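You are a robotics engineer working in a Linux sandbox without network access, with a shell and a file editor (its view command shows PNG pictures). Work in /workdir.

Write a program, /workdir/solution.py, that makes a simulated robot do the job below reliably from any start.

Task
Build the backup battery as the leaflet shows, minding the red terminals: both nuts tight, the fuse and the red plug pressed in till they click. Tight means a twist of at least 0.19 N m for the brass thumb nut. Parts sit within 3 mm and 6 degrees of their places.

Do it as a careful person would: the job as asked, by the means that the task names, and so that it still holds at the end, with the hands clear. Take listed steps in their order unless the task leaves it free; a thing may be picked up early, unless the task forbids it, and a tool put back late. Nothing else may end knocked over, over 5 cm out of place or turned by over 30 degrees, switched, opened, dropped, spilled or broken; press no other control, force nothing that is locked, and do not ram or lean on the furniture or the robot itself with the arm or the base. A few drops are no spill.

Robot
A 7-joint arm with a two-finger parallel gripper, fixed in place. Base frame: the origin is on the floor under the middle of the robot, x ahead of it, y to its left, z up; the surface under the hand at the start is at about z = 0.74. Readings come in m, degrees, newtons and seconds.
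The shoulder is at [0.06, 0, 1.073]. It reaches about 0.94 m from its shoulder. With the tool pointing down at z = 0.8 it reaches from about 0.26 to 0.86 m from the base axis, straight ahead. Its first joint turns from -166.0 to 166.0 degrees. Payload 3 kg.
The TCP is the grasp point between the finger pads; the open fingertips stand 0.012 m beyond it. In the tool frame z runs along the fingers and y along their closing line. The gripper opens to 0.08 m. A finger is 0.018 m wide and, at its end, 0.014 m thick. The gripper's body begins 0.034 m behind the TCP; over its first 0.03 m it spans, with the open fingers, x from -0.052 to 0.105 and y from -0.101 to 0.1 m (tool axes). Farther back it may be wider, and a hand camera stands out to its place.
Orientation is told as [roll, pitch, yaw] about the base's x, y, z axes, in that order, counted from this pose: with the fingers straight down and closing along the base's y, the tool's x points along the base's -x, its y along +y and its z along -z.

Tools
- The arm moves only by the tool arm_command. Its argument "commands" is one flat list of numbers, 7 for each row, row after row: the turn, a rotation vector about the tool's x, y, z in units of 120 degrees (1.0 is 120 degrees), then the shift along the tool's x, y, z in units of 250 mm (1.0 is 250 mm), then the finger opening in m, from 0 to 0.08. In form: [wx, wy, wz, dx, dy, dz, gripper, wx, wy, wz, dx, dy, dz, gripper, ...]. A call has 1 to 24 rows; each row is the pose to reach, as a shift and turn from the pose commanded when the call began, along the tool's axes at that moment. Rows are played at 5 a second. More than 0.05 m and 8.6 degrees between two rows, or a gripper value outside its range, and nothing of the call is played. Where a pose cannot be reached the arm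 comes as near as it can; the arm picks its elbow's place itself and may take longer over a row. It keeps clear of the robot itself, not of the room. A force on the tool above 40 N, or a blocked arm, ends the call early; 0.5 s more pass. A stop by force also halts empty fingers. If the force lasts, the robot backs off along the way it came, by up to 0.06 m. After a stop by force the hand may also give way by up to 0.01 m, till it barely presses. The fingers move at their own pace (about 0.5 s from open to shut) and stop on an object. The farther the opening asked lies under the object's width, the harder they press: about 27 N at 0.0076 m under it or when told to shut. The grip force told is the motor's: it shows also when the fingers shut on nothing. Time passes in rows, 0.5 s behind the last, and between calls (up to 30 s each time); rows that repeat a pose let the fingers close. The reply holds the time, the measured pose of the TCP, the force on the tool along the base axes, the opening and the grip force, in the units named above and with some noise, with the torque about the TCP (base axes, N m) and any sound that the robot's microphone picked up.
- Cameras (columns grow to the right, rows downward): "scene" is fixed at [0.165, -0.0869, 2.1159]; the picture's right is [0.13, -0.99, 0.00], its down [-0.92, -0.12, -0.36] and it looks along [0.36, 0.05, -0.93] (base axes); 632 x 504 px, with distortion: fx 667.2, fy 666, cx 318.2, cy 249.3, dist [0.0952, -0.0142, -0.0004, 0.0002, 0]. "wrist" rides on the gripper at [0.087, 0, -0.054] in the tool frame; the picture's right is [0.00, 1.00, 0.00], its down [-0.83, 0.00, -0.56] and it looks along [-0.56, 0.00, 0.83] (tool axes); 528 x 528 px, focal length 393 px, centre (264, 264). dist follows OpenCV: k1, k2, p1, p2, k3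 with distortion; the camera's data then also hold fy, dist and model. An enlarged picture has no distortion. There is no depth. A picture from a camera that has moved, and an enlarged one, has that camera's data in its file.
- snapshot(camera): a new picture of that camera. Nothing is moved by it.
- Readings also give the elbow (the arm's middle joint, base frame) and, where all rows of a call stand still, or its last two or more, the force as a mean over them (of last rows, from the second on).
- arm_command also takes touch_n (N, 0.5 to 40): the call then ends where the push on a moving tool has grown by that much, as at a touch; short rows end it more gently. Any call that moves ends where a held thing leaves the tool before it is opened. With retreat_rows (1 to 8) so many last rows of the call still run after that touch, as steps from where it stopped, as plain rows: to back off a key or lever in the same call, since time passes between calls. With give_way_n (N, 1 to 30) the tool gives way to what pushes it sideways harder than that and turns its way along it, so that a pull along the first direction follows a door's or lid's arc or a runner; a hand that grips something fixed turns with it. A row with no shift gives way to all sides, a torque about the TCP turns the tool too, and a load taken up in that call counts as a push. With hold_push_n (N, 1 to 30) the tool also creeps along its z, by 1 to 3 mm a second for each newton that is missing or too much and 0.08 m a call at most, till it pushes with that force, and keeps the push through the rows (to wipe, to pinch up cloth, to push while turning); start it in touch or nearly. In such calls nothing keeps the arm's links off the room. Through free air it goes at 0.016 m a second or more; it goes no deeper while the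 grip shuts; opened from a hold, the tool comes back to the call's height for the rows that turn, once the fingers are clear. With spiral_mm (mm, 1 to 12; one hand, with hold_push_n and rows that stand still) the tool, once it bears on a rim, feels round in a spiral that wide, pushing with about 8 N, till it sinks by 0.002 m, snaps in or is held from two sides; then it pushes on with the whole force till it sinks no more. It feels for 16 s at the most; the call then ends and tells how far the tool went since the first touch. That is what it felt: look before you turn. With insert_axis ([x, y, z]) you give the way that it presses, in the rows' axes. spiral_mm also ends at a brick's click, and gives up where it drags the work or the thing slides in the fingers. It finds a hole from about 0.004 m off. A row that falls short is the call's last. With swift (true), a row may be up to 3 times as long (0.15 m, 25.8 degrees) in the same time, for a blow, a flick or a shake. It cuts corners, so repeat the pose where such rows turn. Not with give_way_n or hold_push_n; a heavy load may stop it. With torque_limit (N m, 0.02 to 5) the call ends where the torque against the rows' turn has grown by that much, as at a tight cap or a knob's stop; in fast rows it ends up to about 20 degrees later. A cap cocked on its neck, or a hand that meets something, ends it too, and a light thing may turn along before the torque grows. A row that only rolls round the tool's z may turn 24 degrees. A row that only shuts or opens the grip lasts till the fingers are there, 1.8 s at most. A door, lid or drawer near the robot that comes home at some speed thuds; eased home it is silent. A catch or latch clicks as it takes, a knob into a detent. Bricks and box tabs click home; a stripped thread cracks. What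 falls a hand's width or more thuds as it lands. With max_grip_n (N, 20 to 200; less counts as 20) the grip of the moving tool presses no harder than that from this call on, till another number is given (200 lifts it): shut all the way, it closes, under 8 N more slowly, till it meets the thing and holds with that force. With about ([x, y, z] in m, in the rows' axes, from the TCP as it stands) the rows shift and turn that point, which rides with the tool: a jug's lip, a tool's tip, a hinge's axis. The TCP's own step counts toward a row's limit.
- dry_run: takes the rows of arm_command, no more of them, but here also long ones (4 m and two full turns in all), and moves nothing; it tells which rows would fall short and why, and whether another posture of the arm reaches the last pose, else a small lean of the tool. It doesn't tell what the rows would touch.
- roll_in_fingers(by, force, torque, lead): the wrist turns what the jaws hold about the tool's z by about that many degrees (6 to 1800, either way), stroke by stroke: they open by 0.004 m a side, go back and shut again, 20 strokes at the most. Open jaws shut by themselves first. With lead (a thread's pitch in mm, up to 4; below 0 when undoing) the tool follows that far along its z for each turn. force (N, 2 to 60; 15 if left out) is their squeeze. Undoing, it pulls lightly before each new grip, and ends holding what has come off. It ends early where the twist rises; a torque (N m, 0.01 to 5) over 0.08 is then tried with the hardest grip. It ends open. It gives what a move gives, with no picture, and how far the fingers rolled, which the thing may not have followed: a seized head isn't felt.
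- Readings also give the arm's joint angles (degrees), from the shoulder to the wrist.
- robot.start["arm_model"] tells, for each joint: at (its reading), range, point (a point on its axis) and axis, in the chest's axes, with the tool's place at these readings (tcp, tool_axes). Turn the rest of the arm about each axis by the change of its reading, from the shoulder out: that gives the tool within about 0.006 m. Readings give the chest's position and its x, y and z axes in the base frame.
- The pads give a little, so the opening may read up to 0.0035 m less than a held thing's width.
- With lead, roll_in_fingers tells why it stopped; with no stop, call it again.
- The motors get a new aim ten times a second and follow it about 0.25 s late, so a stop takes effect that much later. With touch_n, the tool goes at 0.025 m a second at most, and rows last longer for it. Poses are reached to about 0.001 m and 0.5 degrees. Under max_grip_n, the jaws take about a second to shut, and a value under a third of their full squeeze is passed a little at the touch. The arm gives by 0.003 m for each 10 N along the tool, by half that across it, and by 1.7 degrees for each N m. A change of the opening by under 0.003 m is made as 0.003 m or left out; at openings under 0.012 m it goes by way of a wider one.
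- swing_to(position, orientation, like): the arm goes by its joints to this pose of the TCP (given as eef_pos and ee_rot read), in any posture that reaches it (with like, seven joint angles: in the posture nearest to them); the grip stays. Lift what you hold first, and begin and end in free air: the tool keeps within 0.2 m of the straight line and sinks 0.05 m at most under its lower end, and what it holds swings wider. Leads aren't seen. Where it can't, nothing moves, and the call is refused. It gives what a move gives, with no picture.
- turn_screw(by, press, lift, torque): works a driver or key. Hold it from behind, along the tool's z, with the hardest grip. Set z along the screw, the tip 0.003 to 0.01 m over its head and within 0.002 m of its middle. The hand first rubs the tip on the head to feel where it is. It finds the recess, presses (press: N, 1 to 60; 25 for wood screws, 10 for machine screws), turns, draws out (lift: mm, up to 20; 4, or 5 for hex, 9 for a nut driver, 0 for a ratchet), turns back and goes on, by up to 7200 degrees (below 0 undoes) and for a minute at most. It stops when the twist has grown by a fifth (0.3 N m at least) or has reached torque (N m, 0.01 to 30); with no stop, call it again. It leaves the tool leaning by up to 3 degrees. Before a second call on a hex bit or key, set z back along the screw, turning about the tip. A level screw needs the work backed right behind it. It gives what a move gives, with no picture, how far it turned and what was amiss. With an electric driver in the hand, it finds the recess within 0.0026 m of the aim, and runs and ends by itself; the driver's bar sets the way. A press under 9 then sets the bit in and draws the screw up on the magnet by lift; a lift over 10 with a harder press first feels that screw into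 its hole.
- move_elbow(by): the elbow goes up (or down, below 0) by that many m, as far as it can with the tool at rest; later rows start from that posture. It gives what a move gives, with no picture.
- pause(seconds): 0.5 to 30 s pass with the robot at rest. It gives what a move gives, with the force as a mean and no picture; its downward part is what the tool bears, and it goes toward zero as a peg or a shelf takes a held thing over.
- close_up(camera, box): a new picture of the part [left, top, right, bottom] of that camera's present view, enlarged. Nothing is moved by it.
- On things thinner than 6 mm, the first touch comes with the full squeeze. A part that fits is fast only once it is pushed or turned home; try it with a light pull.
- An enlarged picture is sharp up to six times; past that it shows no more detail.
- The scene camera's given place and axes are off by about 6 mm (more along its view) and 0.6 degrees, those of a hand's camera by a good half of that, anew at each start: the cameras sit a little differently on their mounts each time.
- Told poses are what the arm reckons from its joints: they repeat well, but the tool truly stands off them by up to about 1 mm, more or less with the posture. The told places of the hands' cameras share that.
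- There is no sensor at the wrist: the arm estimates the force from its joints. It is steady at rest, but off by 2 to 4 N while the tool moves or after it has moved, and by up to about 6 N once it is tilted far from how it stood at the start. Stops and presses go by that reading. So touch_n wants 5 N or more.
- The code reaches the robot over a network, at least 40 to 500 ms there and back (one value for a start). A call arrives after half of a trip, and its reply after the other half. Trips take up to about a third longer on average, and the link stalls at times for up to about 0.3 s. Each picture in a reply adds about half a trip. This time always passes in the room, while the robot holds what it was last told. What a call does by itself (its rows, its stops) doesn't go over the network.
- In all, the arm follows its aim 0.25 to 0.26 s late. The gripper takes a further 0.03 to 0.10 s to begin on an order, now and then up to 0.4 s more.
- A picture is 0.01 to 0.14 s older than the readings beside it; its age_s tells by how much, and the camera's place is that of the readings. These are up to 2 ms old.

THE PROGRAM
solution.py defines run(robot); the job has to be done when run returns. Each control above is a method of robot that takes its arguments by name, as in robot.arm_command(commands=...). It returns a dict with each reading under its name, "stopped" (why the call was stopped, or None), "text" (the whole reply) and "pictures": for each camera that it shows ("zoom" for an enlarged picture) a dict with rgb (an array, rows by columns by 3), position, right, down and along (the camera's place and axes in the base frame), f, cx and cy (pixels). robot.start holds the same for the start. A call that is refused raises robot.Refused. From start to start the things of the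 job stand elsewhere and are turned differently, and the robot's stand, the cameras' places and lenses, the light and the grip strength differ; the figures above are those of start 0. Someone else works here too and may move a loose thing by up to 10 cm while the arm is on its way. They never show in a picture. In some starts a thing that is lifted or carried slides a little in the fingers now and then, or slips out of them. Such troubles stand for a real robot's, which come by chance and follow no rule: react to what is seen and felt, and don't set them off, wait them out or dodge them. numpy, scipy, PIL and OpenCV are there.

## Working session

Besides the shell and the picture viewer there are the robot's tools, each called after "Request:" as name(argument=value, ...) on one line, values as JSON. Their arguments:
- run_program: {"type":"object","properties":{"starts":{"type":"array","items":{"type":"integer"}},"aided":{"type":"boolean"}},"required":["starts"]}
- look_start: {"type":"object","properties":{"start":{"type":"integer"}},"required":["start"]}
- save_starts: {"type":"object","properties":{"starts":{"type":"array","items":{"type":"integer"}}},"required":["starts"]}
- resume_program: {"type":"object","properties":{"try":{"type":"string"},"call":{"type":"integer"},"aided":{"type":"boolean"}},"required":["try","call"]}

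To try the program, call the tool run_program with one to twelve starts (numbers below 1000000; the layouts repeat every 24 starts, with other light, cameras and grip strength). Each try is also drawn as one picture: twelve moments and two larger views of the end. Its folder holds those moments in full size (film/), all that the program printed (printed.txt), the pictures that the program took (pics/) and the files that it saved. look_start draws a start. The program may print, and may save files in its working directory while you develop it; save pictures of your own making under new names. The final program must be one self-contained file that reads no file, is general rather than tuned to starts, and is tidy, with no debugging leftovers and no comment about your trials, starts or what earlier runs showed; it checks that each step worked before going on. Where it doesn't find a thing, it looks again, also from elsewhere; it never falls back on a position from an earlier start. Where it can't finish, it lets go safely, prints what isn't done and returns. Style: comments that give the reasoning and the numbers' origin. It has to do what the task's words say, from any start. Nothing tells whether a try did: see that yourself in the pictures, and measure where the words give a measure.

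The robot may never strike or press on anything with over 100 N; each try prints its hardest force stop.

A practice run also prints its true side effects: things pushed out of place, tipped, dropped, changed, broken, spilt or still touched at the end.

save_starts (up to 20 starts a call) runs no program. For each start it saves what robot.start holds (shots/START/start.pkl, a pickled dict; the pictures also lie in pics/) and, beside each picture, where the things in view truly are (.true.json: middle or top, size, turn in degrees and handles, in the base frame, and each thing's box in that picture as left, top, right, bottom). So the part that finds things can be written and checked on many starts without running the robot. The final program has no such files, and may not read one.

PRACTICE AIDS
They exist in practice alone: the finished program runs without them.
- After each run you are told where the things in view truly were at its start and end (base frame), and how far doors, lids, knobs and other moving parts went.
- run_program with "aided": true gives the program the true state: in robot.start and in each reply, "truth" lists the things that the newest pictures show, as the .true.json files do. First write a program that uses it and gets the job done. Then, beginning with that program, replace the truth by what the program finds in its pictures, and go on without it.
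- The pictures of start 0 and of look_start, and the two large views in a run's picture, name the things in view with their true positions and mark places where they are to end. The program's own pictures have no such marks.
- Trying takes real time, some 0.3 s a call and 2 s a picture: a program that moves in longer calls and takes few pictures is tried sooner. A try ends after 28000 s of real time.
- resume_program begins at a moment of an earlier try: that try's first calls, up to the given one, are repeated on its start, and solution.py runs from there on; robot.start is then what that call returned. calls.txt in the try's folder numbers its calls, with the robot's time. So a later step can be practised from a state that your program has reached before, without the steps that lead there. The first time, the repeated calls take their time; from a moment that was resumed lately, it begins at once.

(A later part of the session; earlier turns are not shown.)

```bash
cd /workdir; cat src/h_bench.py
```

```text
# ---------------------------------------------------------------- what stands where

class Bench:
    """The things on the table, kept up to date from the hand camera, and the ways between them."""

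    def __init__(self, arm):
        self.arm, self.optics, self.rng = arm, Optics(), np.random.default_rng(0)
        self.things = []  # all but the held one
        self.built = []  # those of them that make up the battery so far, the frame first
        self.held = self.in_hand = None
        self.width = 0.0  # of the held part between the pads
        self.load_edges = 1.0  # the share of its edges that were last found
        self.trusted = []  # things that seemed gone since the last grip, but were found in their places
        self.slips = 0  # how often a part has slipped out of the fingers
        self.mishaps = []  # the tool poses that were aimed at when something went amiss
        pictures = arm.robot.start["pictures"]
        self.lens = View(pictures["wrist"], self.optics)
        self.camera = inv(arm.T) @ self.lens.told
        # The fixed camera is aimed at the work, so it tells in which direction to look.
        eye, along = (np.array(pictures["scene"][key], float) for key in ("position", "along"))
        self.ahead = pose(rz(heading(eye + along * (TABLE - eye[2]) / along[2])))
        self.places = apply(self.ahead, np.stack(np.meshgrid(
            np.arange(0.15, 1.1, 0.007), np.arange(-0.7, 0.7, 0.007), [TABLE], indexing="ij"), -1)[:, :, 0])
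        self.margin = None  # how far inside the table's edge the places lie

    def named(self, name):
        return [thing for thing in self.things if thing.name == name]

    def loose(self, *names):
        return [thing for thing in self.things if thing.name in names and thing not in self.built]

    def obstacles(self, *ignored):
        return [TABLE_TOP] + [thing for thing in self.things if thing not in ignored]

    def place_of(self, point):
        """The index of the place under the point."""
        distances = np.linalg.norm(self.places - point, axis=2)
        return np.unravel_index(distances.argmin(), distances.shape)

    def distance_to(self, thing):
        """From each of the places to the thing's footprint."""
        sides = ConvexHull(thing.corners[:, :2]).equations
        return (self.places[..., :2] @ sides[:, :2].T + sides[:, 2]).max(-1)

    def load(self):
        return self.held.at(self.arm.T @ self.in_hand)

    def carried(self):
        return hand(self.arm.opening) + ([self.held.at(self.in_hand)] if self.held else [])

    def arm_room(self, postures):
        """For each posture, the least gap that the wrist and the forearm leave."""
        _, points, axes = self.arm.kin.forward(postures)
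        y, gaps = axes[:, 5], []
        for link, z in ((WRIST, axes[:, 6]), (FOREARM, axes[:, 4])):
            poses = pose(np.stack([np.cross(y, z), y, z], -1), points[:, 5])
            gaps.append(clearance(poses, [Thing("arm", link, np.eye(4))], self.obstacles()))
        return np.minimum(*gaps)

    # ---- getting about

    def loft(self, T, q, floor):
        """The way up from T till nothing hangs lower than floor over the table: straight up as far as
        the arm reaches, then drawn in toward the robot. Returns two poses and the last one's posture."""
        rise = max(0, TABLE + floor - min(apply(T, thing.corners)[:, 2].min() for thing in self.carried()))
        straight = pose(p=np.linspace(rise, 0, 12)[:, None] * UP) @ T
        drawn = pose(p=rise * UP - np.arange(0, 0.3, 0.02)[:, None] * unit(T[:3, 3] * (1, 1, 0))) @ T
        first = straight[self.arm.kin.solve(straight, q)[1].argmax()]
        postures, reached = self.arm.kin.solve(drawn, q, relax=0.2)
        return first, drawn[reached.argmax()], postures[reached.argmax()]

    def clear_between(self, *poses):
        poses = np.array(poses)
        return clearance(poses[:-1], self.carried(), self.obstacles(), np.diff(poses[:, :3, 3], axis=0)).min() > 0

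    def travel(self, T, q):
        """Up, across by the joints, and down to T: as low as leaves 25 mm of room all the way."""
        arm = self.arm
        distance, angle = gap(arm.T, T)
        if distance < 0.06 and angle < 15 and np.abs(arm.q - q).max() < 40 and self.clear_between(arm.T, T):
            return self.go(T)
        for floor, detour in ((0.13, 0), (0.19, 0), (0.25, 0), (0.25, 0.1), (0.3, 0.15)):
            (a0, a1, qa), (b0, b1, qb) = self.loft(arm.T, arm.q, floor), self.loft(T, q, floor)
            stops = [(b1, qb)]
            if detour:
                half = arm.kin.forward((qa + qb) / 2)[0][0]
                half[:3, 3] = unit(half[:3, 3] * (1, 1, 0)) * (0.62 - detour) + UP * max(a1[2, 3], b1[2, 3])
                postures, reached = arm.kin.solve(half, (qa + qb) / 2)
                stops = [(half, postures[0])] * int(reached[0]) + stops
            corners = [qa] + [posture for _, posture in stops]
            way = np.concatenate([np.linspace(*leg, 30) for leg in itertools.pairwise(corners)])
            gaps = clearance(arm.kin.forward(way)[0], self.carried(), self.obstacles()), self.arm_room(way)
            if np.min(gaps) < 25 * MM or not self.clear_between(b1, b0, T):
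                continue
            if gap(arm.T, a1)[0] > 5 * MM:
                self.go(a0, a1)
            swung = all(arm.swing(*stop) for stop in stops)
            self.check_hold()
            if swung:
                return self.go(b0, T)
        raise Setback("no free way")

    def go(self, *goals):
        done = self.arm.move(*goals)
        self.check_hold()
        if not done:
            raise Setback(f"stopped on the way: {self.arm.state['stopped']}")
        if np.greater(gap(self.arm.T, goals[-1]), (0.01, 5)).any():
            raise Setback("the arm fell short")

    def check_hold(self):
        """Fingers that have closed up have lost their part. It is looked for once it lies still."""
        if self.held and self.arm.opening < max(0.5 * MM, 0.3 * self.width):
            self.slips += 1
            part = self.release()
            part.T = shift(z=-part.lift) @ part.T
            self.arm.set_jaws(0.06)
            self.recover(part)
            raise Setback(f"the {part.name} slipped out of the fingers")

    def hold(self, part, in_hand, width):
        self.things.remove(part)
        self.held, self.in_hand, self.width, self.load_edges = part, in_hand, width, 1.0
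        self.trusted, part.views = [], []

    def release(self):
        """Count the held part among the things on the table again."""
        part, part.T = self.held, self.arm.T @ self.in_hand
        self.things.append(part)
        self.held, self.arm.tip = None, np.zeros(3)
        return part

    # ---- taking pictures

    def look(self, *details, wide=True):
        """A picture from where the hand is, and enlarged ones round each of the sets of points."""
        T, robot, side = self.arm.T, self.arm.robot, self.lens.size[0]
        cover = fingers(T, self.arm.opening) + ([self.load()] if self.held else [])
        pictures = [robot.snapshot(camera="wrist")["pictures"]["wrist"]] if wide else []
        for points in details:
            uv = self.lens.pixels(apply(inv(T @ self.camera @ self.optics.mount), points)).clip(0, side)
            size = np.clip(np.ptp(uv, axis=0).max() * 1.1 + 30, side / 5, side)
            corner = np.clip((uv.min(0) + uv.max(0) - size) / 2, 0, side - size)
            if size < 0.8 * side or not pictures:
                box = np.r_[corner, corner + size].clip(0, side).tolist()
                pictures.append(robot.close_up(camera="wrist", box=box)["pictures"]["zoom"])
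        return [View(picture, self.optics, cover) for picture in pictures]

    def in_sight(self, things, tools, load):
        """For each tool pose, the share of the things' surface that is in the picture and not behind the load."""
        cameras = tools @ self.camera
        points = np.vstack([apply(thing.T, thing.shape.patches[0][::6]) for thing in things])
        rays = points - cameras[:, None, :3, 3]
        seen = self.lens.inside(self.lens.pixels(rays @ cameras[:, :3, :3]))
        i, j = np.nonzero(seen)
        seen[i, j] = load.shape.cast(apply(inv(load.T), cameras[i, :3, 3]), rays[i, j] @ load.T[:3, :3])[0] > 1
        return seen.mean(1)

    def vantage(self, point, distance, views=(), lowest=0.0):
        """Go where the camera has the point in plain sight, from another side than the views had; if need be
        farther off. Where there is no such place within 0.7 m, the hand stays where it is."""
        R = np.array([rz(yaw) @ ry(lean) @ DOWN for yaw in range(0, 360, 20) for lean in (-12, 4, 20)] * 2)
        sight = self.camera[:3, :3] @ unit((0, -0.15, 1))  # above the picture's middle, clear of the fingers
        ranges = np.repeat((distance, distance + 0.07), len(R) // 2)
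        eyes = point - R @ sight * ranges[:, None]
        poses = pose(R, eyes - R @ self.camera[:3, 3])
        q, usable = self.arm.kin.postures(poses)
        usable &= np.minimum(clearance(poses, self.carried(), self.obstacles()), self.arm_room(q)) > 28 * MM
        usable &= poses[:, 2, 3] > TABLE + lowest
        if not usable.any():
            return distance < 0.6 and self.vantage(point, distance + 0.14, views, lowest)
        others = [thing for thing in self.things if np.linalg.norm(thing.middle - point) > 15 * MM]
        cost = np.abs(q - self.arm.q).max(1) / 200 + 10 * ranges + 1000 * ~usable
        for k in np.nonzero(usable)[0]:
            cost[k] += 4 * hidden(point + 12 * MM * DIRECTIONS[:100:8], eyes[k], others).mean()
            cost[k] -= min([angle_between(eyes[k] - point, view.eye - point) for view in views] + [50]) / 25
        self.travel(poses[cost.argmin()], q[cost.argmin()])

    def sweep(self, aside=0):
        """Pictures of the whole working area, on two arcs well above the leaflet's top (1 m)."""
        views = []
        for radius, height, lean, order in ((0.5, 1.17, 14, 1), (0.68, 1.14, 8, -1)):
            for azimuth in range(-40, 41, 20)[::order]:
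                T = self.ahead @ pose(rz(azimuth + aside)) @ pose(ry(lean) @ DOWN, (radius, 0, height))
                q, reached = self.arm.kin.postures(T)
                if reached[0]:
                    self.travel(T, q[0])
                    views += self.look()
        return views

    def circle(self, point, count, distance=0.36):
        """Pictures of the point's surroundings from so many sides."""
        views = []
        for _ in range(count):
            self.vantage(point, distance, views, lowest=0.2)
            views += self.look()
        return views

    def scour(self):
        """Pictures of the whole table from new places, and of what the battery hides from those."""
        views = self.sweep(self.rng.uniform(-10, 10)) + self.circle(self.built[0].middle, 4, 0.4)
        self.place_leaflet(views)  # a falling part may have pushed it
        return views

    # ---- finding things

    def paint(self, views, *ignored):
        for view in views:
            view.paint(thing for thing in self.things if thing not in ignored)

    def locate(self, thing, views, lead, rests, guesses=(), spreads=(3, 2, 1.2)):
        """Give the thing the best pose near the lead. Returns how well the colours (-1 to 1) and the
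        edges (0 to 1) bear that out. The views have to be painted without it."""
        def fit(T):
            trial = thing.at(T)
            edges = settle(trial, views, [other for other in self.things if other is not thing], rests, spreads)
            score, area = (a[0] for a in agreement(thing.shape, trial.T[None], views))
            area = max(area, thing.shape.aspect)  # a sliver of the right colour proves little
            body, solid = apply(trial.T, thing.shape.solids[0].corners), self.built + self.named("leaflet")
            if thing.name in FACES and any(other.depth_of(body) > 3 * MM for other in solid):
                score /= 3  # a part's body can't lie that deep in the battery, or in the leaflet that pictures it
            return edges * score, score / area, edges, trial.T

        poses = list(guesses)
        for T in search(thing.shape, views, lead, self.rng, rests):
            if len(poses) < 4 and all(np.greater(gap(nearest_twin(thing.name, T, other), other), (0.02, 40)).any()
                                      for other in poses):
                poses.append(T)
        fits = [fit(T) for T in poses]
        if thing.name == "nut":  # its colours tell little of which way up it is
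            fits.append(fit(max(fits, key=lambda result: result[0])[3] @ OVERTURNED))
        _, colours, edges, thing.T = max(fits, key=lambda result: result[0])
        if orient(thing, views):
            _, colours, edges, thing.T = fit(thing.T)
        return colours, edges

    def seek(self, thing, views, rests):
        """Look for the thing anywhere on the table or on the battery. The views have to be painted."""
        ceiling = (0.4 * self.margin).clip(0, 0.06)  # higher up, the room would show past the table's edge
        if self.built:
            ceiling[self.distance_to(self.built[0]) < 0.01] = 0.2
        if thing.name == "frame" and self.built:  # nobody moves it by more than 10 cm
            ceiling[self.distance_to(self.built[0]) > 0.1] = 0
        heights = np.arange(0.007, ceiling.max(), 0.014)
        grid, finds = self.places[:, :, None] + heights[:, None] * UP, []
        best = list(leads(thing.shape, views, grid, heights < ceiling[..., None]))
        for lead in best[:6] + best[:2] * 4:  # the search goes by chance, so the best leads get more tries
            thing.views = nearest_views(views, lead, 4)
            colours, edges = self.locate(thing, thing.views, lead, rests)
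            if colours > 0.2 and edges > 0.25:
                finds.append((colours * edges, thing.T, thing.views))
                if colours > 0.45 and edges > 0.38:
                    break
        if finds:
            _, thing.T, thing.views = max(finds, key=lambda find: find[0])
            for view in views:
                view.add(thing)
        return bool(finds)

    def gather(self, views, *names):
        for name in names:
            thing = Thing(name, SHAPES[name], np.eye(4))
            if self.seek(thing, views, RESTS[name]):
                self.things.append(thing)

    def place_leaflet(self, views):
        leaflets = self.named("leaflet")
        self.things = (find_leaflet(views) or leaflets) + [thing for thing in self.things if thing not in leaflets]

    def survey(self):
        """Find everything. Large things come first, so that their pixels can't pass for small ones."""
        views = []
        for aside in (0, 10, -10):
            views += self.sweep(aside)
            self.optics.white = white_of(views)
            self.things = find_leaflet(views)
            self.paint(views)
            self.margin = table_margin(views, self.places)
            self.gather(views, "frame")
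            self.built = self.named("frame")
            if self.built and self.named("leaflet"):
                break
        if not self.built:
            raise Setback("the frame is nowhere to be seen")
        views += self.circle(self.built[0].middle, 5, 0.3)
        self.calibrate(self.built, views)
        self.place_leaflet(views)
        self.paint(views)
        self.gather(views, *["cell"] * 4)
        self.calibrate([thing for thing in self.things if thing.T[2, 2] > 0.99], views)
        # The dividers hide each other and their rack, so all four are looked for as one.
        pieces = [Thing("divider", SHAPES["divider"], T) for T in RACK_SLOTS]
        pieces.append(Thing("rack", SHAPES["rack"], np.eye(4)))
        whole = Thing("rack", joined(pieces, np.eye(4)), np.eye(4))
        if self.seek(whole, views, STANDING):
            for piece in pieces:
                piece.T, piece.views = whole.T @ piece.T, list(whole.views)
            self.things += pieces
        self.take_stock(views)

    def take_stock(self, views):
        """Look in the painted views for whatever isn't accounted for."""
        for name, count in STOCK.items():
            self.gather(views, *[name] * (count - len(self.named(name))))

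    def reconsider(self, doubtful):
        """Look anew, from near by and all over the table, for these things and for any that are missing."""
        views = [view for thing in doubtful for view in self.circle(thing.middle, 3)] + self.scour()
        self.things = [thing for thing in self.things if thing not in doubtful]
        self.paint(views)
        self.things += [thing for thing in doubtful if self.seek(thing, views, RESTS[thing.name])]
        self.take_stock(views)

    def calibrate(self, things, views):
        """Fit the camera's mount: only with the right one do the things stand still from all sides."""
        for thing in things:
            thing.T = rested(thing, STANDING)[0]
        adjust(things, views, self.things, (4, 2.5, 1.5, 1, 0.7), ON_TABLE, calibrate=True)
        self.paint(views)
        for thing in things:
            orient(thing, views)

    # ---- keeping up to date

    def shows(self, thing, views):
        """How well the painted views' colours bear the thing out (-1 to 1), and the share of it that they see."""
        score, area = (a[0] for a in agreement(thing.shape, thing.T[None], views, rivals=0))
        return score / (area + 1e-9), area / thing.shape.aspect

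    def outlined(self, thing, views):
        """Whether the thing's edges are where they should be; they show even where glare washes its colour out."""
        others = [other for other in self.things if other is not thing]
        return adjust([thing.at(thing.T)], views, others, (1.5, 1), (1, 1, 1, 1, 1, 1)) > 0.35

    def recover(self, thing):
        """Find a thing that isn't where it was: look round its old place, then everywhere."""
        group = self.built if thing in self.built else [thing]
        if thing.name == "rack":  # the dividers that stand in it go with it
            group += [part for part in self.loose("divider") if gap(part.T, thing.T)[0] < 0.045 and part.T[2, 2] > 0.95]
        whole = thing
        if len(group) > 1 or thing in self.built:
            whole = Thing(group[0].name, joined(group, group[0].T), group[0].T)
        for everywhere in (False, True):
            views = self.scour() if everywhere else self.circle(whole.middle, 3)
            known, self.things = self.things, [other for other in self.things if other not in group]
            self.paint(views)
            found, self.things = self.seek(whole, views, RESTS[whole.name]), known
            if found:
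                return move_together(group, whole.T)
        if thing not in self.built:
            self.things.remove(thing)
        raise Setback(f"a {whole.name} is nowhere to be seen")

    def shift_battery(self, T):
        move_together(self.built, T)

    @contextmanager
    def supposing(self, way):
        """For planning: the battery as if it had been slid along the way."""
        T = self.built[0].T
        self.shift_battery(shift(*way) @ T)
        try:
            yield
        finally:
            self.shift_battery(T)

    def check_around(self, view, *ignored):
        """Someone may have moved things: whatever the view should show and doesn't is looked for."""
        self.paint([view])
        for thing in self.things:
            if thing.name != "leaflet" and thing not in self.built[1:] + self.trusted + list(ignored):
                (colours, seen), old = self.shows(thing, [view]), thing.middle
                if seen > 0.4 and colours < 0 and not self.outlined(thing, [view]):
                    self.trusted.append(thing)
                    self.recover(thing)
                    raise Setback(f"a {thing.name} lies {np.linalg.norm(thing.middle - old):.3f} m from where it was")

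    def review(self, point):
        """After a bump: see whether all round the point stands where it is thought to."""
        self.trusted, views = [], self.circle(point, 3)
        if np.linalg.norm(point - self.built[0].middle) < 0.25 and self.sight_battery(views) < 0.3:
            self.recover(self.built[0])
        for view in views:
            self.check_around(view)

    def inspect(self, part):
        """Fit a loose part closely from where the hand hovers."""
        views, old = self.look(part.corners), part.T
        self.check_around(views[0], part)
        self.paint(views + part.views, part)
        edges = settle(part, views, self.things, RESTS[part.name], (4, 2, 1))
        if edges < 0.5 and self.shows(part, views)[0] < 0.15:
            part.T = old
            self.recover(part)
            raise Setback(f"the {part.name} isn't where it was")
        part.views = views + (part.views[:3] if gap(old, part.T)[0] < 4 * MM else [])
        edges = self.locate(part, part.views, part.middle, RESTS[part.name], [part.T], (2, 1.2, 0.7))[1]
        if edges < 0.33 and part not in self.trusted:
            self.trusted.append(part)
            self.recover(part)
            raise Setback(f"the {part.name} can't be made out from there")
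        part.T = nearest_twin(part.name, part.T, old)

    def sight_load(self, views):
        """Fit the held part in the fingers. The pads square it up, but it may slide and swivel on them:
        unless it shows as well as before and in the same place, it is sought from other poses too."""
        T, load = self.arm.T, views[0].cover[2]

        def fit(start, *coarse):
            trial = load.at(start)
            if coarse:
                adjust([trial], views, self.things, coarse, (1.5, 8, 2, 5, 0.8, 5), T[:3, :3])
            return adjust([trial], views, self.things, (1.5, 0.8, 0.5), (1, 2, 1.5, 1.5, 0.6, 1.5), T[:3, :3]), trial.T

        for view in views:
            view.cover.remove(load)
        self.paint(views)
        edges, found = fit(load.T)
        fits = [fit(found @ OVERTURNED, 3, 2)] if load.name == "nut" else []
        if edges < 0.93 * self.load_edges or gap(found, load.T)[0] > 1.5 * MM:
            fits += [fit(shift(z=-drop * MM) @ load.T) for drop in range(3, 19, 3)] + [fit(load.T, 3, 2)]
            fits += [fit(start, 3, 2) for start in search_held(load, views, T, self.rng)[:3]]
        rivals = [rival for rival in fits if rival[0] > 1.06 * edges]
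        edges, found = max(rivals, key=lambda rival: rival[0], default=(edges, found))
        self.load_edges, load.T = edges, found if edges > 0.3 else load.T
        self.in_hand = inv(T) @ load.T
        self.arm.tip = self.in_hand[:3, 3]
        for view in views:
            view.cover.append(load)

    def sight_holder(self, views):
        """Fit the holder, which only its slots tell end from end. Returns the share of its edges that were found."""
        holder = self.named("holder")[0]
        others = [thing for thing in self.things if thing is not holder]
        ways = [holder.at(rested(holder, STANDING)[0] @ pose(rz(spin))) for spin in (0, 180)]
        edges = [adjust([way], views, others, (3, 1.5, 0.8, 0.5), (0.1, 0.1, 3, 3, 3, 0.5)) for way in ways]
        turned = edges[1] > 1.1 * edges[0]
        holder.T = ways[turned].T
        if turned:
            raise Setback("the holder stands the other way round")
        return edges[0]

    def sight_battery(self, views, closely=()):
        """Fit all that is built as one piece, then the parts with these numbers by themselves. The slack
        in height and tilt takes up the arm's own error in this posture, so that the fit is true as seen
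        from the hand. Only where the edges don't bear out a small shift is a larger one tried."""
        frame, flat = self.built[0], rested(self.built[0], STANDING)[0]
        fits = []
        for spreads, slack in (((1.5, 0.8, 0.5), (0.1, 0.1, 0.4, 1, 1, 0.6)), ((5, 3, 1.5, 0.8, 0.5), ON_TABLE)):
            self.shift_battery(flat)
            fits.append((adjust(self.built, views, self.things, spreads, slack), frame.T))
            if fits[0][0] > 0.42:
                break
        edges, T = fits[-1] if fits[-1][0] > max(1.2 * fits[0][0], 0.35) else fits[0]
        self.shift_battery(T if edges > 0.2 else flat)
        for k in set(closely) - {0}:
            adjust([self.built[k]], views, self.things, (1, 0.6, 0.4), (0.3, 0.3, 0.7, 0.6, 0.6, 0.3))
        return edges

    def sight_stud(self, views, seat):
        """The lid hides the frame and has play on it: so a stud is fitted by itself, and the battery put to suit.
        That holds across the line of sight; along it, a shift can't be told from one in height."""
        before = self.built[0].T @ seat.T
        stud = Thing("stud", STUD, before)
        axes = rz(heading(stud.middle - views[0].eye))
        if adjust([stud], views, self.built[1:], (2.5, 1.5, 0.8, 0.5), (0.01, 0.01, 0.01, 0.4, 2, 1), axes) > 0.3:
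            self.shift_battery(shift(*(stud.T - before)[:2, 3]) @ self.built[0].T)
```

```bash
cd /workdir; cat src/i_plan.py
```

```text
# ---------------------------------------------------------------- the leaflet's steps

class Seat:
    """Where a part belongs: its pose in the frame's axes (mm), and the earlier parts that it fits to
    (0 is the frame, 1 the first cell put in, and so on). At the height gate over the seat it first meets
    them; at the height stop it comes to rest, if it has to be screwed or pressed from there. aside is
    how far it keeps off a pillar till it is past that pillar's top."""

    def __init__(self, label, name, place, on, gate, stop=0, spin=0, aside=0):
        self.label, self.name, self.on, self.T = label, name, on, pose(rz(spin), np.array(place) * MM)
        self.gate, self.stop, self.aside = gate * MM, stop * MM, aside * MM

    def turned(self, spin):
        seat = copy.copy(self)
        seat.T = self.T @ pose(rz(spin))
        return seat


CELL_GATE, DIVIDER_GATE = 42.5 - FLOOR, FLOOR + 88 - RIB_TOP
LINK_Z, LID_Z, LINK_GATE = FLOOR + DISC_TOP, PILLAR_TOP + LID_TOP, POST_TOP - DISC_TOP
SEATS = [
    Seat("the frame", "frame", (0, 0, 0), (), 0),
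    # Cells 1 and 3 have their red terminals at the back, then cells 2 and 4 have them in front.
    Seat("cell 1", "cell", (-1.5 * PITCH, 0, FLOOR), (0,), CELL_GATE, aside=2.5),
    Seat("cell 3", "cell", (0.5 * PITCH, 0, FLOOR), (0,), CELL_GATE),
    Seat("cell 2", "cell", (-0.5 * PITCH, 0, FLOOR), (0,), CELL_GATE, spin=180),
    Seat("cell 4", "cell", (1.5 * PITCH, 0, FLOOR), (0,), CELL_GATE, spin=180, aside=1.8),
    Seat("the left divider", "divider", (-PITCH, 0, RIB_TOP), (1, 3), DIVIDER_GATE),
    Seat("the middle divider", "divider", (0, 0, RIB_TOP), (3, 2), DIVIDER_GATE),
    Seat("the right divider", "divider", (PITCH, 0, RIB_TOP), (2, 4), DIVIDER_GATE),
    Seat("the rear link", "link", (0, POST_Y, LINK_Z), (3, 2), LINK_GATE),
    Seat("the left front link", "link", (-PITCH, -POST_Y, LINK_Z), (1, 3), LINK_GATE),
    Seat("the right front link", "link", (PITCH, -POST_Y, LINK_Z), (2, 4), LINK_GATE),
    Seat("the lid", "lid", (0, 0, PILLAR_TOP), (0,), STUD_TOP - PILLAR_TOP),
    Seat("the left nut", "nut", (-STUD_X, 0, LID_Z), (0,), STUD_TOP - LID_Z, stop=6),
    Seat("the right nut", "nut", (STUD_X, 0, LID_Z), (0,), STUD_TOP - LID_Z, stop=6),
    Seat("the fuse", "fuse", (-SOCKET_X, 0, PILLAR_TOP + FUSE_SEAT - BLADE), (11,), BLADE, stop=6.5),
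    Seat("the plug", "plug", (SOCKET_X, 0, PILLAR_TOP + PLUG_SEAT - PIN), (11,), PIN, stop=1.5),
]


def seat_pose(seat, built):
    """The seat as the parts that it fits to now stand."""
    poses = [built[k].T @ inv(SEATS[k].T) @ seat.T for k in seat.on]
    T = between(poses[0], poses[-1], 0.5)
    return pose(tipping(T[:3, 2], UP) @ T[:3, :3], T[:3, 3])


# ---------------------------------------------------------------- choosing grips

HOVER = 0.09  # from this far over a grip the hand camera has the part in the middle of its picture
PUT_DOWN = {  # the ways that a part stays put on the bare table
    "cell": [np.eye(3), ry(90), ry(-90), rx(90), rx(-90)], "link": [np.eye(3), rx(90), rx(-90), rx(180)],
    "nut": [np.eye(3), rx(90), rx(-90), rx(180)], "lid": [rx(28), rx(90), rx(-90), rx(115), rx(-115)],
    "divider": [ry(90), ry(-90)], "fuse": [ry(90), ry(-90), rx(90), rx(-90)],
    "plug": [ry(108), ry(-108), rx(90), rx(-90)]}

ROOM_ON_HOLDER = Shape([block("table", 0, 0, 70, 44, 0, 20)])
SLOTS = {"fuse": (-SLOT_X, BLADE, 180), "plug": (SLOT_X, PIN, 30)}  # in the holder: place, depth, steps of turn


def ajar(width):
    """The least opening that frees a part; under 12 mm the jaws would go by way of a wider one.
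    With no width, they stay shut to push."""
    return max(width + 5 * MM, 13 * MM) if width else 0.0


def way_up(tools):
    """The way out of a grip: as near to straight up as the pads' faces allow."""
    return unit(UP - tools[..., 2:3, 1] * tools[..., :3, 1])


class Station:
    """A pose of a part, what each grip costs there (inf where it won't do), and the arm's postures.
    If it is in a seat, stop is how far over its final place."""

    def __init__(self, bench, part, T, grips, seat=None, stop=0.0, room=1 * MM):
        self.T, self.seat, self.stop = T, seat, stop
        self.rest, self.in_holder = self, False  # rest is the station that the part drops into when it is let go
        self.rise = HOVER
        if seat:  # so far over all that is built that a part which has slid in the fingers still clears it
            top = max(thing.corners[:, 2].max() for thing in bench.built)
            self.rise = top + 28 * MM - part.at(T).corners[:, 2].min()
        tools, kin = T @ grips.poses, bench.arm.kin
        self.costs, self.postures = np.full(len(tools), np.inf), np.zeros((len(tools), 7))
        gaps, ways = np.zeros(len(tools)), way_up(tools) * self.rise
        usable = (tools[:, 2, 2] < -0.15) & (np.abs(tools[:, 2, 1]) < 0.65)
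        if seat:
            usable &= grips.costs < Grips.MAKESHIFT
        for width in np.unique(grips.widths):
            k = np.nonzero(usable & (grips.widths == width))[0]
            k = k[clearance(tools[k], hand(ajar(width)), [TABLE_TOP, part.at(T)], ways[k], 2 * MM) > room - 1 * MM]
            gaps[k] = clearance(tools[k], hand(ajar(width)), bench.obstacles(part), ways[k], 7 * MM)
        k = np.nonzero(gaps > room)[0]
        if len(k):
            low, reached = kin.postures(tools[k])
            high, lifted = kin.solve(pose(p=ways[k]) @ tools[k], low, steps=20)
            # The robot picks its elbow's place itself, so the links are given 8 mm more room than the hand.
            gaps[k] = np.minimum(gaps[k], np.minimum(bench.arm_room(low), bench.arm_room(high)) - 8 * MM)
            lean = np.degrees(np.arccos(-tools[k, 2, 2].clip(-1)))
            cramped = (20 - np.minimum(kin.room(low), kin.room(high))).clip(0) / 14
            cost = (lean / 45) ** 2 + 2 * (1 - gaps[k] / (7 * MM)) ** 2 + 2 * cramped ** 2
            # One mishap may be chance; after more of them at much the same tool pose, others are preferred.
            cost += 2.5 * np.maximum(0, sum(alike(tools[k], mishap) for mishap in bench.mishaps) - 1)
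            if seat:  # the camera has to see the battery past the load, and sees little if it is level with it
                over = shift(z=seat.gate - stop + 0.01)
                share = bench.in_sight([bench.built[n] for n in seat.on], over @ tools[k], part.at(over @ T))
                cost += np.where(share > 0.04, 12 * (1 - share / 0.2).clip(0), np.inf)
                eyes = (tools[k] @ bench.camera)[:, 2, 3]
                cost += 2 * (eyes < tools[k, 2, 3] + 20 * MM) + 14 * (eyes < T[2, 3] + 5 * MM)
                cost += stop * {"divider": 100, "fuse": 800}.get(part.name, 0)
            self.costs[k], self.postures[k] = np.where(reached & lifted & (gaps[k] > room), cost, np.inf), high


class Planner:
    REGRIP, DEAD_END = 4, 100  # the costs of putting a part down: to take it anew, or with no way on

    def __init__(self, bench):
        self.bench, self.grips = bench, {name: grips_on(name) for name in FACES}

    def goals(self, part, seat, grips):
        """The stations where the part may be let go. A divider that is a third in its gap or more slides down
        the rest by itself. The fuse stands shakily till it is home, so the grip had better take it all the way."""
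        T = seat_pose(seat, self.bench.built)
        stops = {"divider": (0, 0.025, 0.048), "fuse": (0, seat.stop)}.get(part.name, (seat.stop,))
        return [Station(self.bench, part, T @ shift(z=stop) @ twin, grips, seat, stop)
                for twin in TWINS[part.name] for stop in stops]

    def handiness(self, part):
        """How good each of the bench's places is for the part: bare, at an easy reach, near the battery.
        A part that slips from the hovering hand may tumble 0.2 m, so the table's edge counts till 0.25 m off."""
        bench = self.bench
        places, radius = bench.places, np.linalg.norm(bench.places[..., :2], axis=2)
        distances = [bench.distance_to(thing) for thing in bench.things if thing is not part]
        free = np.min([0.6 * bench.margin.clip(None, 0.25)] + distances, 0)
        reach = 0.3 * np.abs(radius - 0.52) + 2 * (radius - 0.8).clip(0)
        return free - reach - 0.06 * np.linalg.norm(places - bench.built[0].middle, axis=2)

    def bare_spots(self, part):
        """The two best spots of the table."""
        places, merit, spots = self.bench.places, self.handiness(part), []
        for _ in range(2):
            spots.append(shift(*places.reshape(-1, 3)[merit.argmax()]))
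            merit[np.linalg.norm(places - spots[-1][:3, 3], axis=2) < 0.15] = -1
        return spots

    def layovers(self, part, seat, grips, thorough=False):
        """Stations on bare spots, and on the way to a seat also where the hand can lean farther: on top of
        the wooden holder, in its slots, and for the round-pinned plug in its socket, turned any way."""
        bench, spots, stations, slots = self.bench, self.bare_spots(part), [], []
        for holder in bench.named("holder") * bool(seat and part.name in ("fuse", "plug", "divider")):
            top = upright(holder.T) @ shift(z=holder.shape.size[2])
            if clearance(top @ shift(z=0.003), [Thing("air", ROOM_ON_HOLDER, np.eye(4))], bench.obstacles(part))[0] > 0:
                spots += [top] * (part.name != "plug")
                slots = self.in_holder(part, holder, grips) if part.name in SLOTS else []
        for spot, (k, rest) in itertools.product(spots, enumerate(PUT_DOWN[part.name])):
            if thorough and spot is spots[0]:
                stations += self.on_spot(part, spot, rest, grips, [(1, 0, 0), (-1, 0, 0), (0, 1, 0), (0, -1, 0)])
            elif k == 0 or angle_between(rest[2], part.T[2, :3]) < 60:
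                stations += self.on_spot(part, spot, rest, grips)
        for other in [seat.turned(spin) for spin in range(30, 360, 30) if spin != 180 and seat is SEATS[-1]]:
            stations.append(Station(bench, part, seat_pose(other, bench.built) @ shift(z=4 * MM), grips, other, 4 * MM))
        return stations + slots

    def on_spot(self, part, spot, rest, grips, axes=()):
        """The part on its rest, turned every way, and tipped about the axes by less than would topple it."""
        tips = [np.radians(0.7 * part.shape.toppling(rest, axis)) * np.array(axis) for axis in axes]
        stations = []
        for yaw in range(0, 360, 45):
            R = spot[:3, :3] @ rz(yaw) @ turn([(0, 0, 0)] + [tip for tip in tips if np.linalg.norm(tip) > 0.15]) @ rest
            poses = laid(part.shape, R, np.tile(spot[:2, 3], (len(R), 1)), spot[2, 3] - TABLE)
            stations += self.settling(part, poses, grips)
        return stations

    def in_holder(self, part, holder, grips):
        """The slots have 2 mm of play or more: a part that is in by 6 mm may lean by 16 degrees, and rights itself."""
        (x, depth, step), stations = SLOTS[part.name], []
        for yaw in range(0, 360, step):
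            mouth = holder.T @ pose(rz(yaw), (x * MM, 0, holder.shape.size[2]))
            poses = [mouth @ shift(z=-3 * MM) @ pose(ry(tilt)) @ shift(z=-3 * MM) for tilt in (0, 8, -8, 16, -16)]
            stations += self.settling(part, [mouth @ shift(z=-depth * MM)] + poses, grips)[1:]
        for station in stations:
            station.in_holder = True
        return stations

    def settling(self, part, poses, grips):
        """Stations from all of which the part settles into the first."""
        stations = [Station(self.bench, part, T, grips) for T in poses]
        for station in stations:
            station.rest = stations[0]
            station.costs += min(gap(station.T, poses[0])[1] / 8, 3)
        return stations

    def onward(self, stations, grips):
        """For each station and grip, the cost of the cheapest chain of grips from there to the seat."""
        left = np.array([0 if station.seat in SEATS else self.DEAD_END for station in stations])
        costs = np.array([station.costs for station in stations])
        leaving = np.array([station.rest.costs for station in stations])
        for _ in range(4):
            arriving = (costs + left[:, None]).min(0) + np.where(grips.costs < Grips.MAKESHIFT, grips.costs, np.inf)
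            left = np.minimum(left, (leaving + arriving).min(1) + self.REGRIP)
        return costs + left[:, None]

    def plan(self, parts, seat):
        """Which of the parts to take, with which grip, and the station to take it to. Plain ways are
        tried first, then ways by the table, then all means on one part after the other. Empty if there is no way."""
        usual, best = self.grips[seat.name], (self.DEAD_END,)
        for effort, part in itertools.product(range(3), parts):
            if best[0] < (0, 2 * self.REGRIP, self.DEAD_END)[effort]:
                break
            grips = usual + makeshift_grips(part) if effort == 2 else usual
            start = Station(self.bench, part, part.T, grips).costs + grips.costs
            if np.isinf(start.min()):
                continue
            needed = np.isfinite(start) | (grips.costs < Grips.MAKESHIFT) & (effort > 0)
            grips, start = grips.only(needed), start[needed]
            stations = self.goals(part, seat, grips) + (self.layovers(part, seat, grips, effort == 2) if effort else [])
            totals = start + self.onward(stations, grips)
            s, g = np.unravel_index(totals.argmin(), totals.shape)
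            if totals[s, g] < best[0]:
                best = totals[s, g], part, grips.only([g]), stations[s]
        return best[1:]

    def within_grasp(self, part):
        return np.isfinite(Station(self.bench, part, part.T, self.grips[part.name] + makeshift_grips(part)).costs.min())

    def barred(self, parts):
        """Those of the parts that the hand couldn't get at past the finished battery, with 4 mm to spare."""
        bench, known, T = self.bench, self.bench.things, shift(z=4 * MM) @ self.bench.built[0].T
        coming = [Thing(seat.name, SHAPES[seat.name], T @ seat.T) for seat in SEATS[len(bench.built):-1]]
        bench.things = [thing for thing in known if thing.name != "lid"] + coming
        parts, bench.things = [part for part in parts if not self.within_grasp(part)], known
        return parts

    def seat_open(self, part, seat):
        return any(np.isfinite(goal.costs.min()) for goal in self.goals(part, seat, self.grips[seat.name]))

    def workable(self, parts, seat):
        """Whether the hand has room both at one of the parts and at the seat."""
        return any(map(self.within_grasp, parts)) and self.seat_open(parts[0], seat)

    def clearing(self, parts, seat):
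        """Where there is no plan: one for taking a part, or else a neighbour that is in the way, to a bare spot."""
        bench, movers = self.bench, parts
        if not self.workable(parts, seat):
            movers = []
            for thing in [thing for thing in bench.things if thing.name in FACES and thing not in bench.built + parts]:
                if min(np.linalg.norm(thing.middle - other.middle) for other in parts + bench.built) < 0.17:
                    bench.things.remove(thing)
                    movers += [thing] * self.workable(parts, seat)
                    bench.things.append(thing)
        return self.removal(movers)

    def removal(self, parts):
        """A plan for taking one of the parts to a bare spot; empty if there is none."""
        for part in parts:
            if all(np.linalg.norm((part.middle - spot[:3, 3])[:2]) > 0.03 for spot in self.bare_spots(part)):
                grips = self.grips[part.name] + makeshift_grips(part)
                stations = self.layovers(part, None, grips)
                ends = [station.costs for station in stations] + [np.full(len(grips.costs), self.DEAD_END)]
                totals = Station(self.bench, part, part.T, grips).costs + grips.costs + ends
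                s, g = np.unravel_index(totals.argmin(), totals.shape)
                if np.isfinite(totals[s, g]):
                    return part, grips.only([g]), (stations + [None])[s]
        return ()

    def shoves(self, part):
        """The pushes that there is room for, best first: each as the pose to push from, and the way.
        A short one may nudge other loose things along, for they may end up to 5 cm out of place."""
        bench, merit, options = self.bench, self.handiness(part), []
        others, fixed = bench.obstacles(part)[1:], bench.built + bench.named("leaflet")
        for angle in range(0, 360, 20):
            grips = shoving_grips(part, rz(angle)[:, 0], bench.rng)
            start = Station(bench, part, part.T, grips).costs + grips.costs
            grips, start = grips.only(np.isfinite(start)), start[np.isfinite(start)]
            for length in (0.025, 0.04, 0.08) * bool(len(start)):
                way = length * rz(angle)[:, 0]
                nudging, blocked = (clearance(shift(*0.4 * way), [part], things, 0.6 * way)[0] < -2 * MM
                                    for things in (others, fixed))
                if blocked or nudging and length > 0.04 or bench.margin[bench.place_of(part.middle + way)] < 0.05:
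                    break
                costs = start + Station(bench, part, shift(*way) @ part.T, grips).costs
                costs[clearance(part.T @ grips.poses, hand(0), others, way) < 1 * MM] = np.inf
                if np.isfinite(costs.min()):
                    cost = costs.min() + 3 * nudging - merit[bench.place_of(part.middle + way)] / 0.005
                    options.append((cost, grips.only([costs.argmin()]), way))
        return [option[1:] for option in sorted(options, key=lambda option: option[0])]

    def shoving(self, parts):
        """Where none of the parts can be gripped: a part, and a push after which it can, if there is one.
        With no such push, any that brings it to a better place."""
        fallback = ()
        for part in parts:
            T, merit = part.T, self.handiness(part)
            for grip, way in self.shoves(part)[:12]:
                part.T = shift(*way) @ T
                freed, part.T = self.within_grasp(part), T
                if freed:
                    return part, grip, way
                gain = merit[self.bench.place_of(part.middle + way)] - merit[self.bench.place_of(part.middle)]
                fallback = fallback or (part, grip, way) * bool(gain > 0.01)
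        return fallback

    def stance(self, seat):
        """How the upright tool can work on the seat's part: on a nut it has to roll by 35 degrees either way.
        Returns its axes at no roll, and the pose and the posture to begin from, 4 cm up; empty if it can't."""
        bench, kin, choices = self.bench, self.bench.arm.kin, [(-np.inf,)]
        turns, height = ((35, -35), 8 * MM) if seat.name == "nut" else ((0,), SHAPES[seat.name].corners[:, 2].max())
        place = (bench.built[0].T @ seat.T)[:3, 3] + (height + TIP * MM) * UP
        for half in (0, 180):
            R = rz(heading(bench.built[0].T[:3, 0]) + half) @ DOWN
            tools = np.array([pose(rz(a) @ R, place + up * UP) for up in (seat.stop + 0.04, 0) for a in turns])
            q = kin.postures(tools[0])[0][0]
            postures, reached = kin.solve(tools, q)
            room = np.min([clearance(tools, hand(0.03), bench.obstacles(*bench.built)), bench.arm_room(postures)])
            if reached.all() and room > 2 * MM:
                merit = min(kin.room(postures).min(), 30) + room / MM - np.abs(q - bench.arm.q).max() / 30
                choices.append((merit, R, tools[0], q))
        return max(choices, key=lambda choice: choice[0])[1:]

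    def slide_grip(self, way):
        """The grip by which the battery can be slid along the way, if there is one and the way is free."""
        bench, grips = self.bench, sliding_grips("frame")
        frame, others = bench.built[0], bench.obstacles(*bench.built)[1:]
        on_table = bench.margin[bench.place_of(frame.middle + way)] > 0.12
        others = [thing for thing in others if thing.lift < 4 * MM or thing.name not in FACES]  # not what rides on it
        if not on_table or clearance(shift(*unit(way) * 0.004), bench.built, others, way)[0] < 3 * MM:
            return None
        costs = grips.costs + Station(bench, frame, frame.T, grips).costs
        costs[clearance(frame.T @ grips.poses, hand(0.08), others, way) < 5 * MM] = np.inf
        costs[clearance(frame.T @ grips.poses, hand(0.065), bench.built[1:]) < 1 * MM] = np.inf
        with bench.supposing(way):
            costs += Station(bench, frame, frame.T, grips).costs
        return grips.only([costs.argmin()]) if np.isfinite(costs.min()) else None

    def drawing(self, aid, goal):
        """A grip on the aid, and the pose as near to the goal as that grip can draw it; empty if there is none."""
        bench, grips, plan = self.bench, sliding_grips(aid.name), ()
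        costs, fixed = grips.costs + Station(bench, aid, aid.T, grips).costs, bench.built + bench.named("leaflet")
        for T in (between(aid.T, goal, share) for share in (0.25, 0.5, 0.75, 1)):
            costs += Station(bench, aid, T, grips).costs
            if np.isinf(costs.min()) or clearance(T, [aid.at(np.eye(4))], fixed)[0] < -2 * MM:
                break
            plan = grips.only([costs.argmin()]), T
        return plan

    def make_room(self, enough, distances=(0.035, 0.07, 0.11)):
        """The shortest slide of the battery after which enough() holds: its grip and its way, if there is one."""
        toward_robot = -unit(self.bench.built[0].middle * (1, 1, 0))
        for distance, angle in itertools.product(distances, sorted(range(-150, 181, 30), key=abs)):
            way = distance * rz(angle) @ toward_robot
            grip = self.slide_grip(way)
            with self.bench.supposing(way):
                if grip and enough():
                    return grip, way
        return ()

    def recheck(self, station):
        """The station as it is for the grip that the hand now has on its load; None if that won't do there."""
        bench = self.bench
        grip = Grips(inv(bench.in_hand), [bench.width], [0])
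        fresh = Station(bench, bench.held, station.T, grip, station.seat, station.stop, room=0)
        fresh.rest, fresh.in_holder = station.rest, station.in_holder
        return fresh if np.isfinite(fresh.costs[0]) else None

    def replan(self, seat, regrip):
        """The best station for the load as it is now held, or None; with regrip, one on the table if there is any."""
        bench, load = self.bench, self.bench.load()
        grips = Grips(inv(bench.in_hand), [bench.width], [self.REGRIP]) + self.grips[load.name]
        seat = seat if seat.name == load.name else None
        for thorough in (False, True):
            stations = (self.goals(load, seat, grips) if seat else []) + self.layovers(load, seat, grips, thorough)
            shunned = np.array([bool(regrip and station.seat) for station in stations])
            totals = self.onward(stations, grips)[:, 0] + 2 * self.DEAD_END * shunned
            station = np.isfinite(totals.min()) and self.recheck(stations[totals.argmin()])
            if station:
                return station
        return None
```

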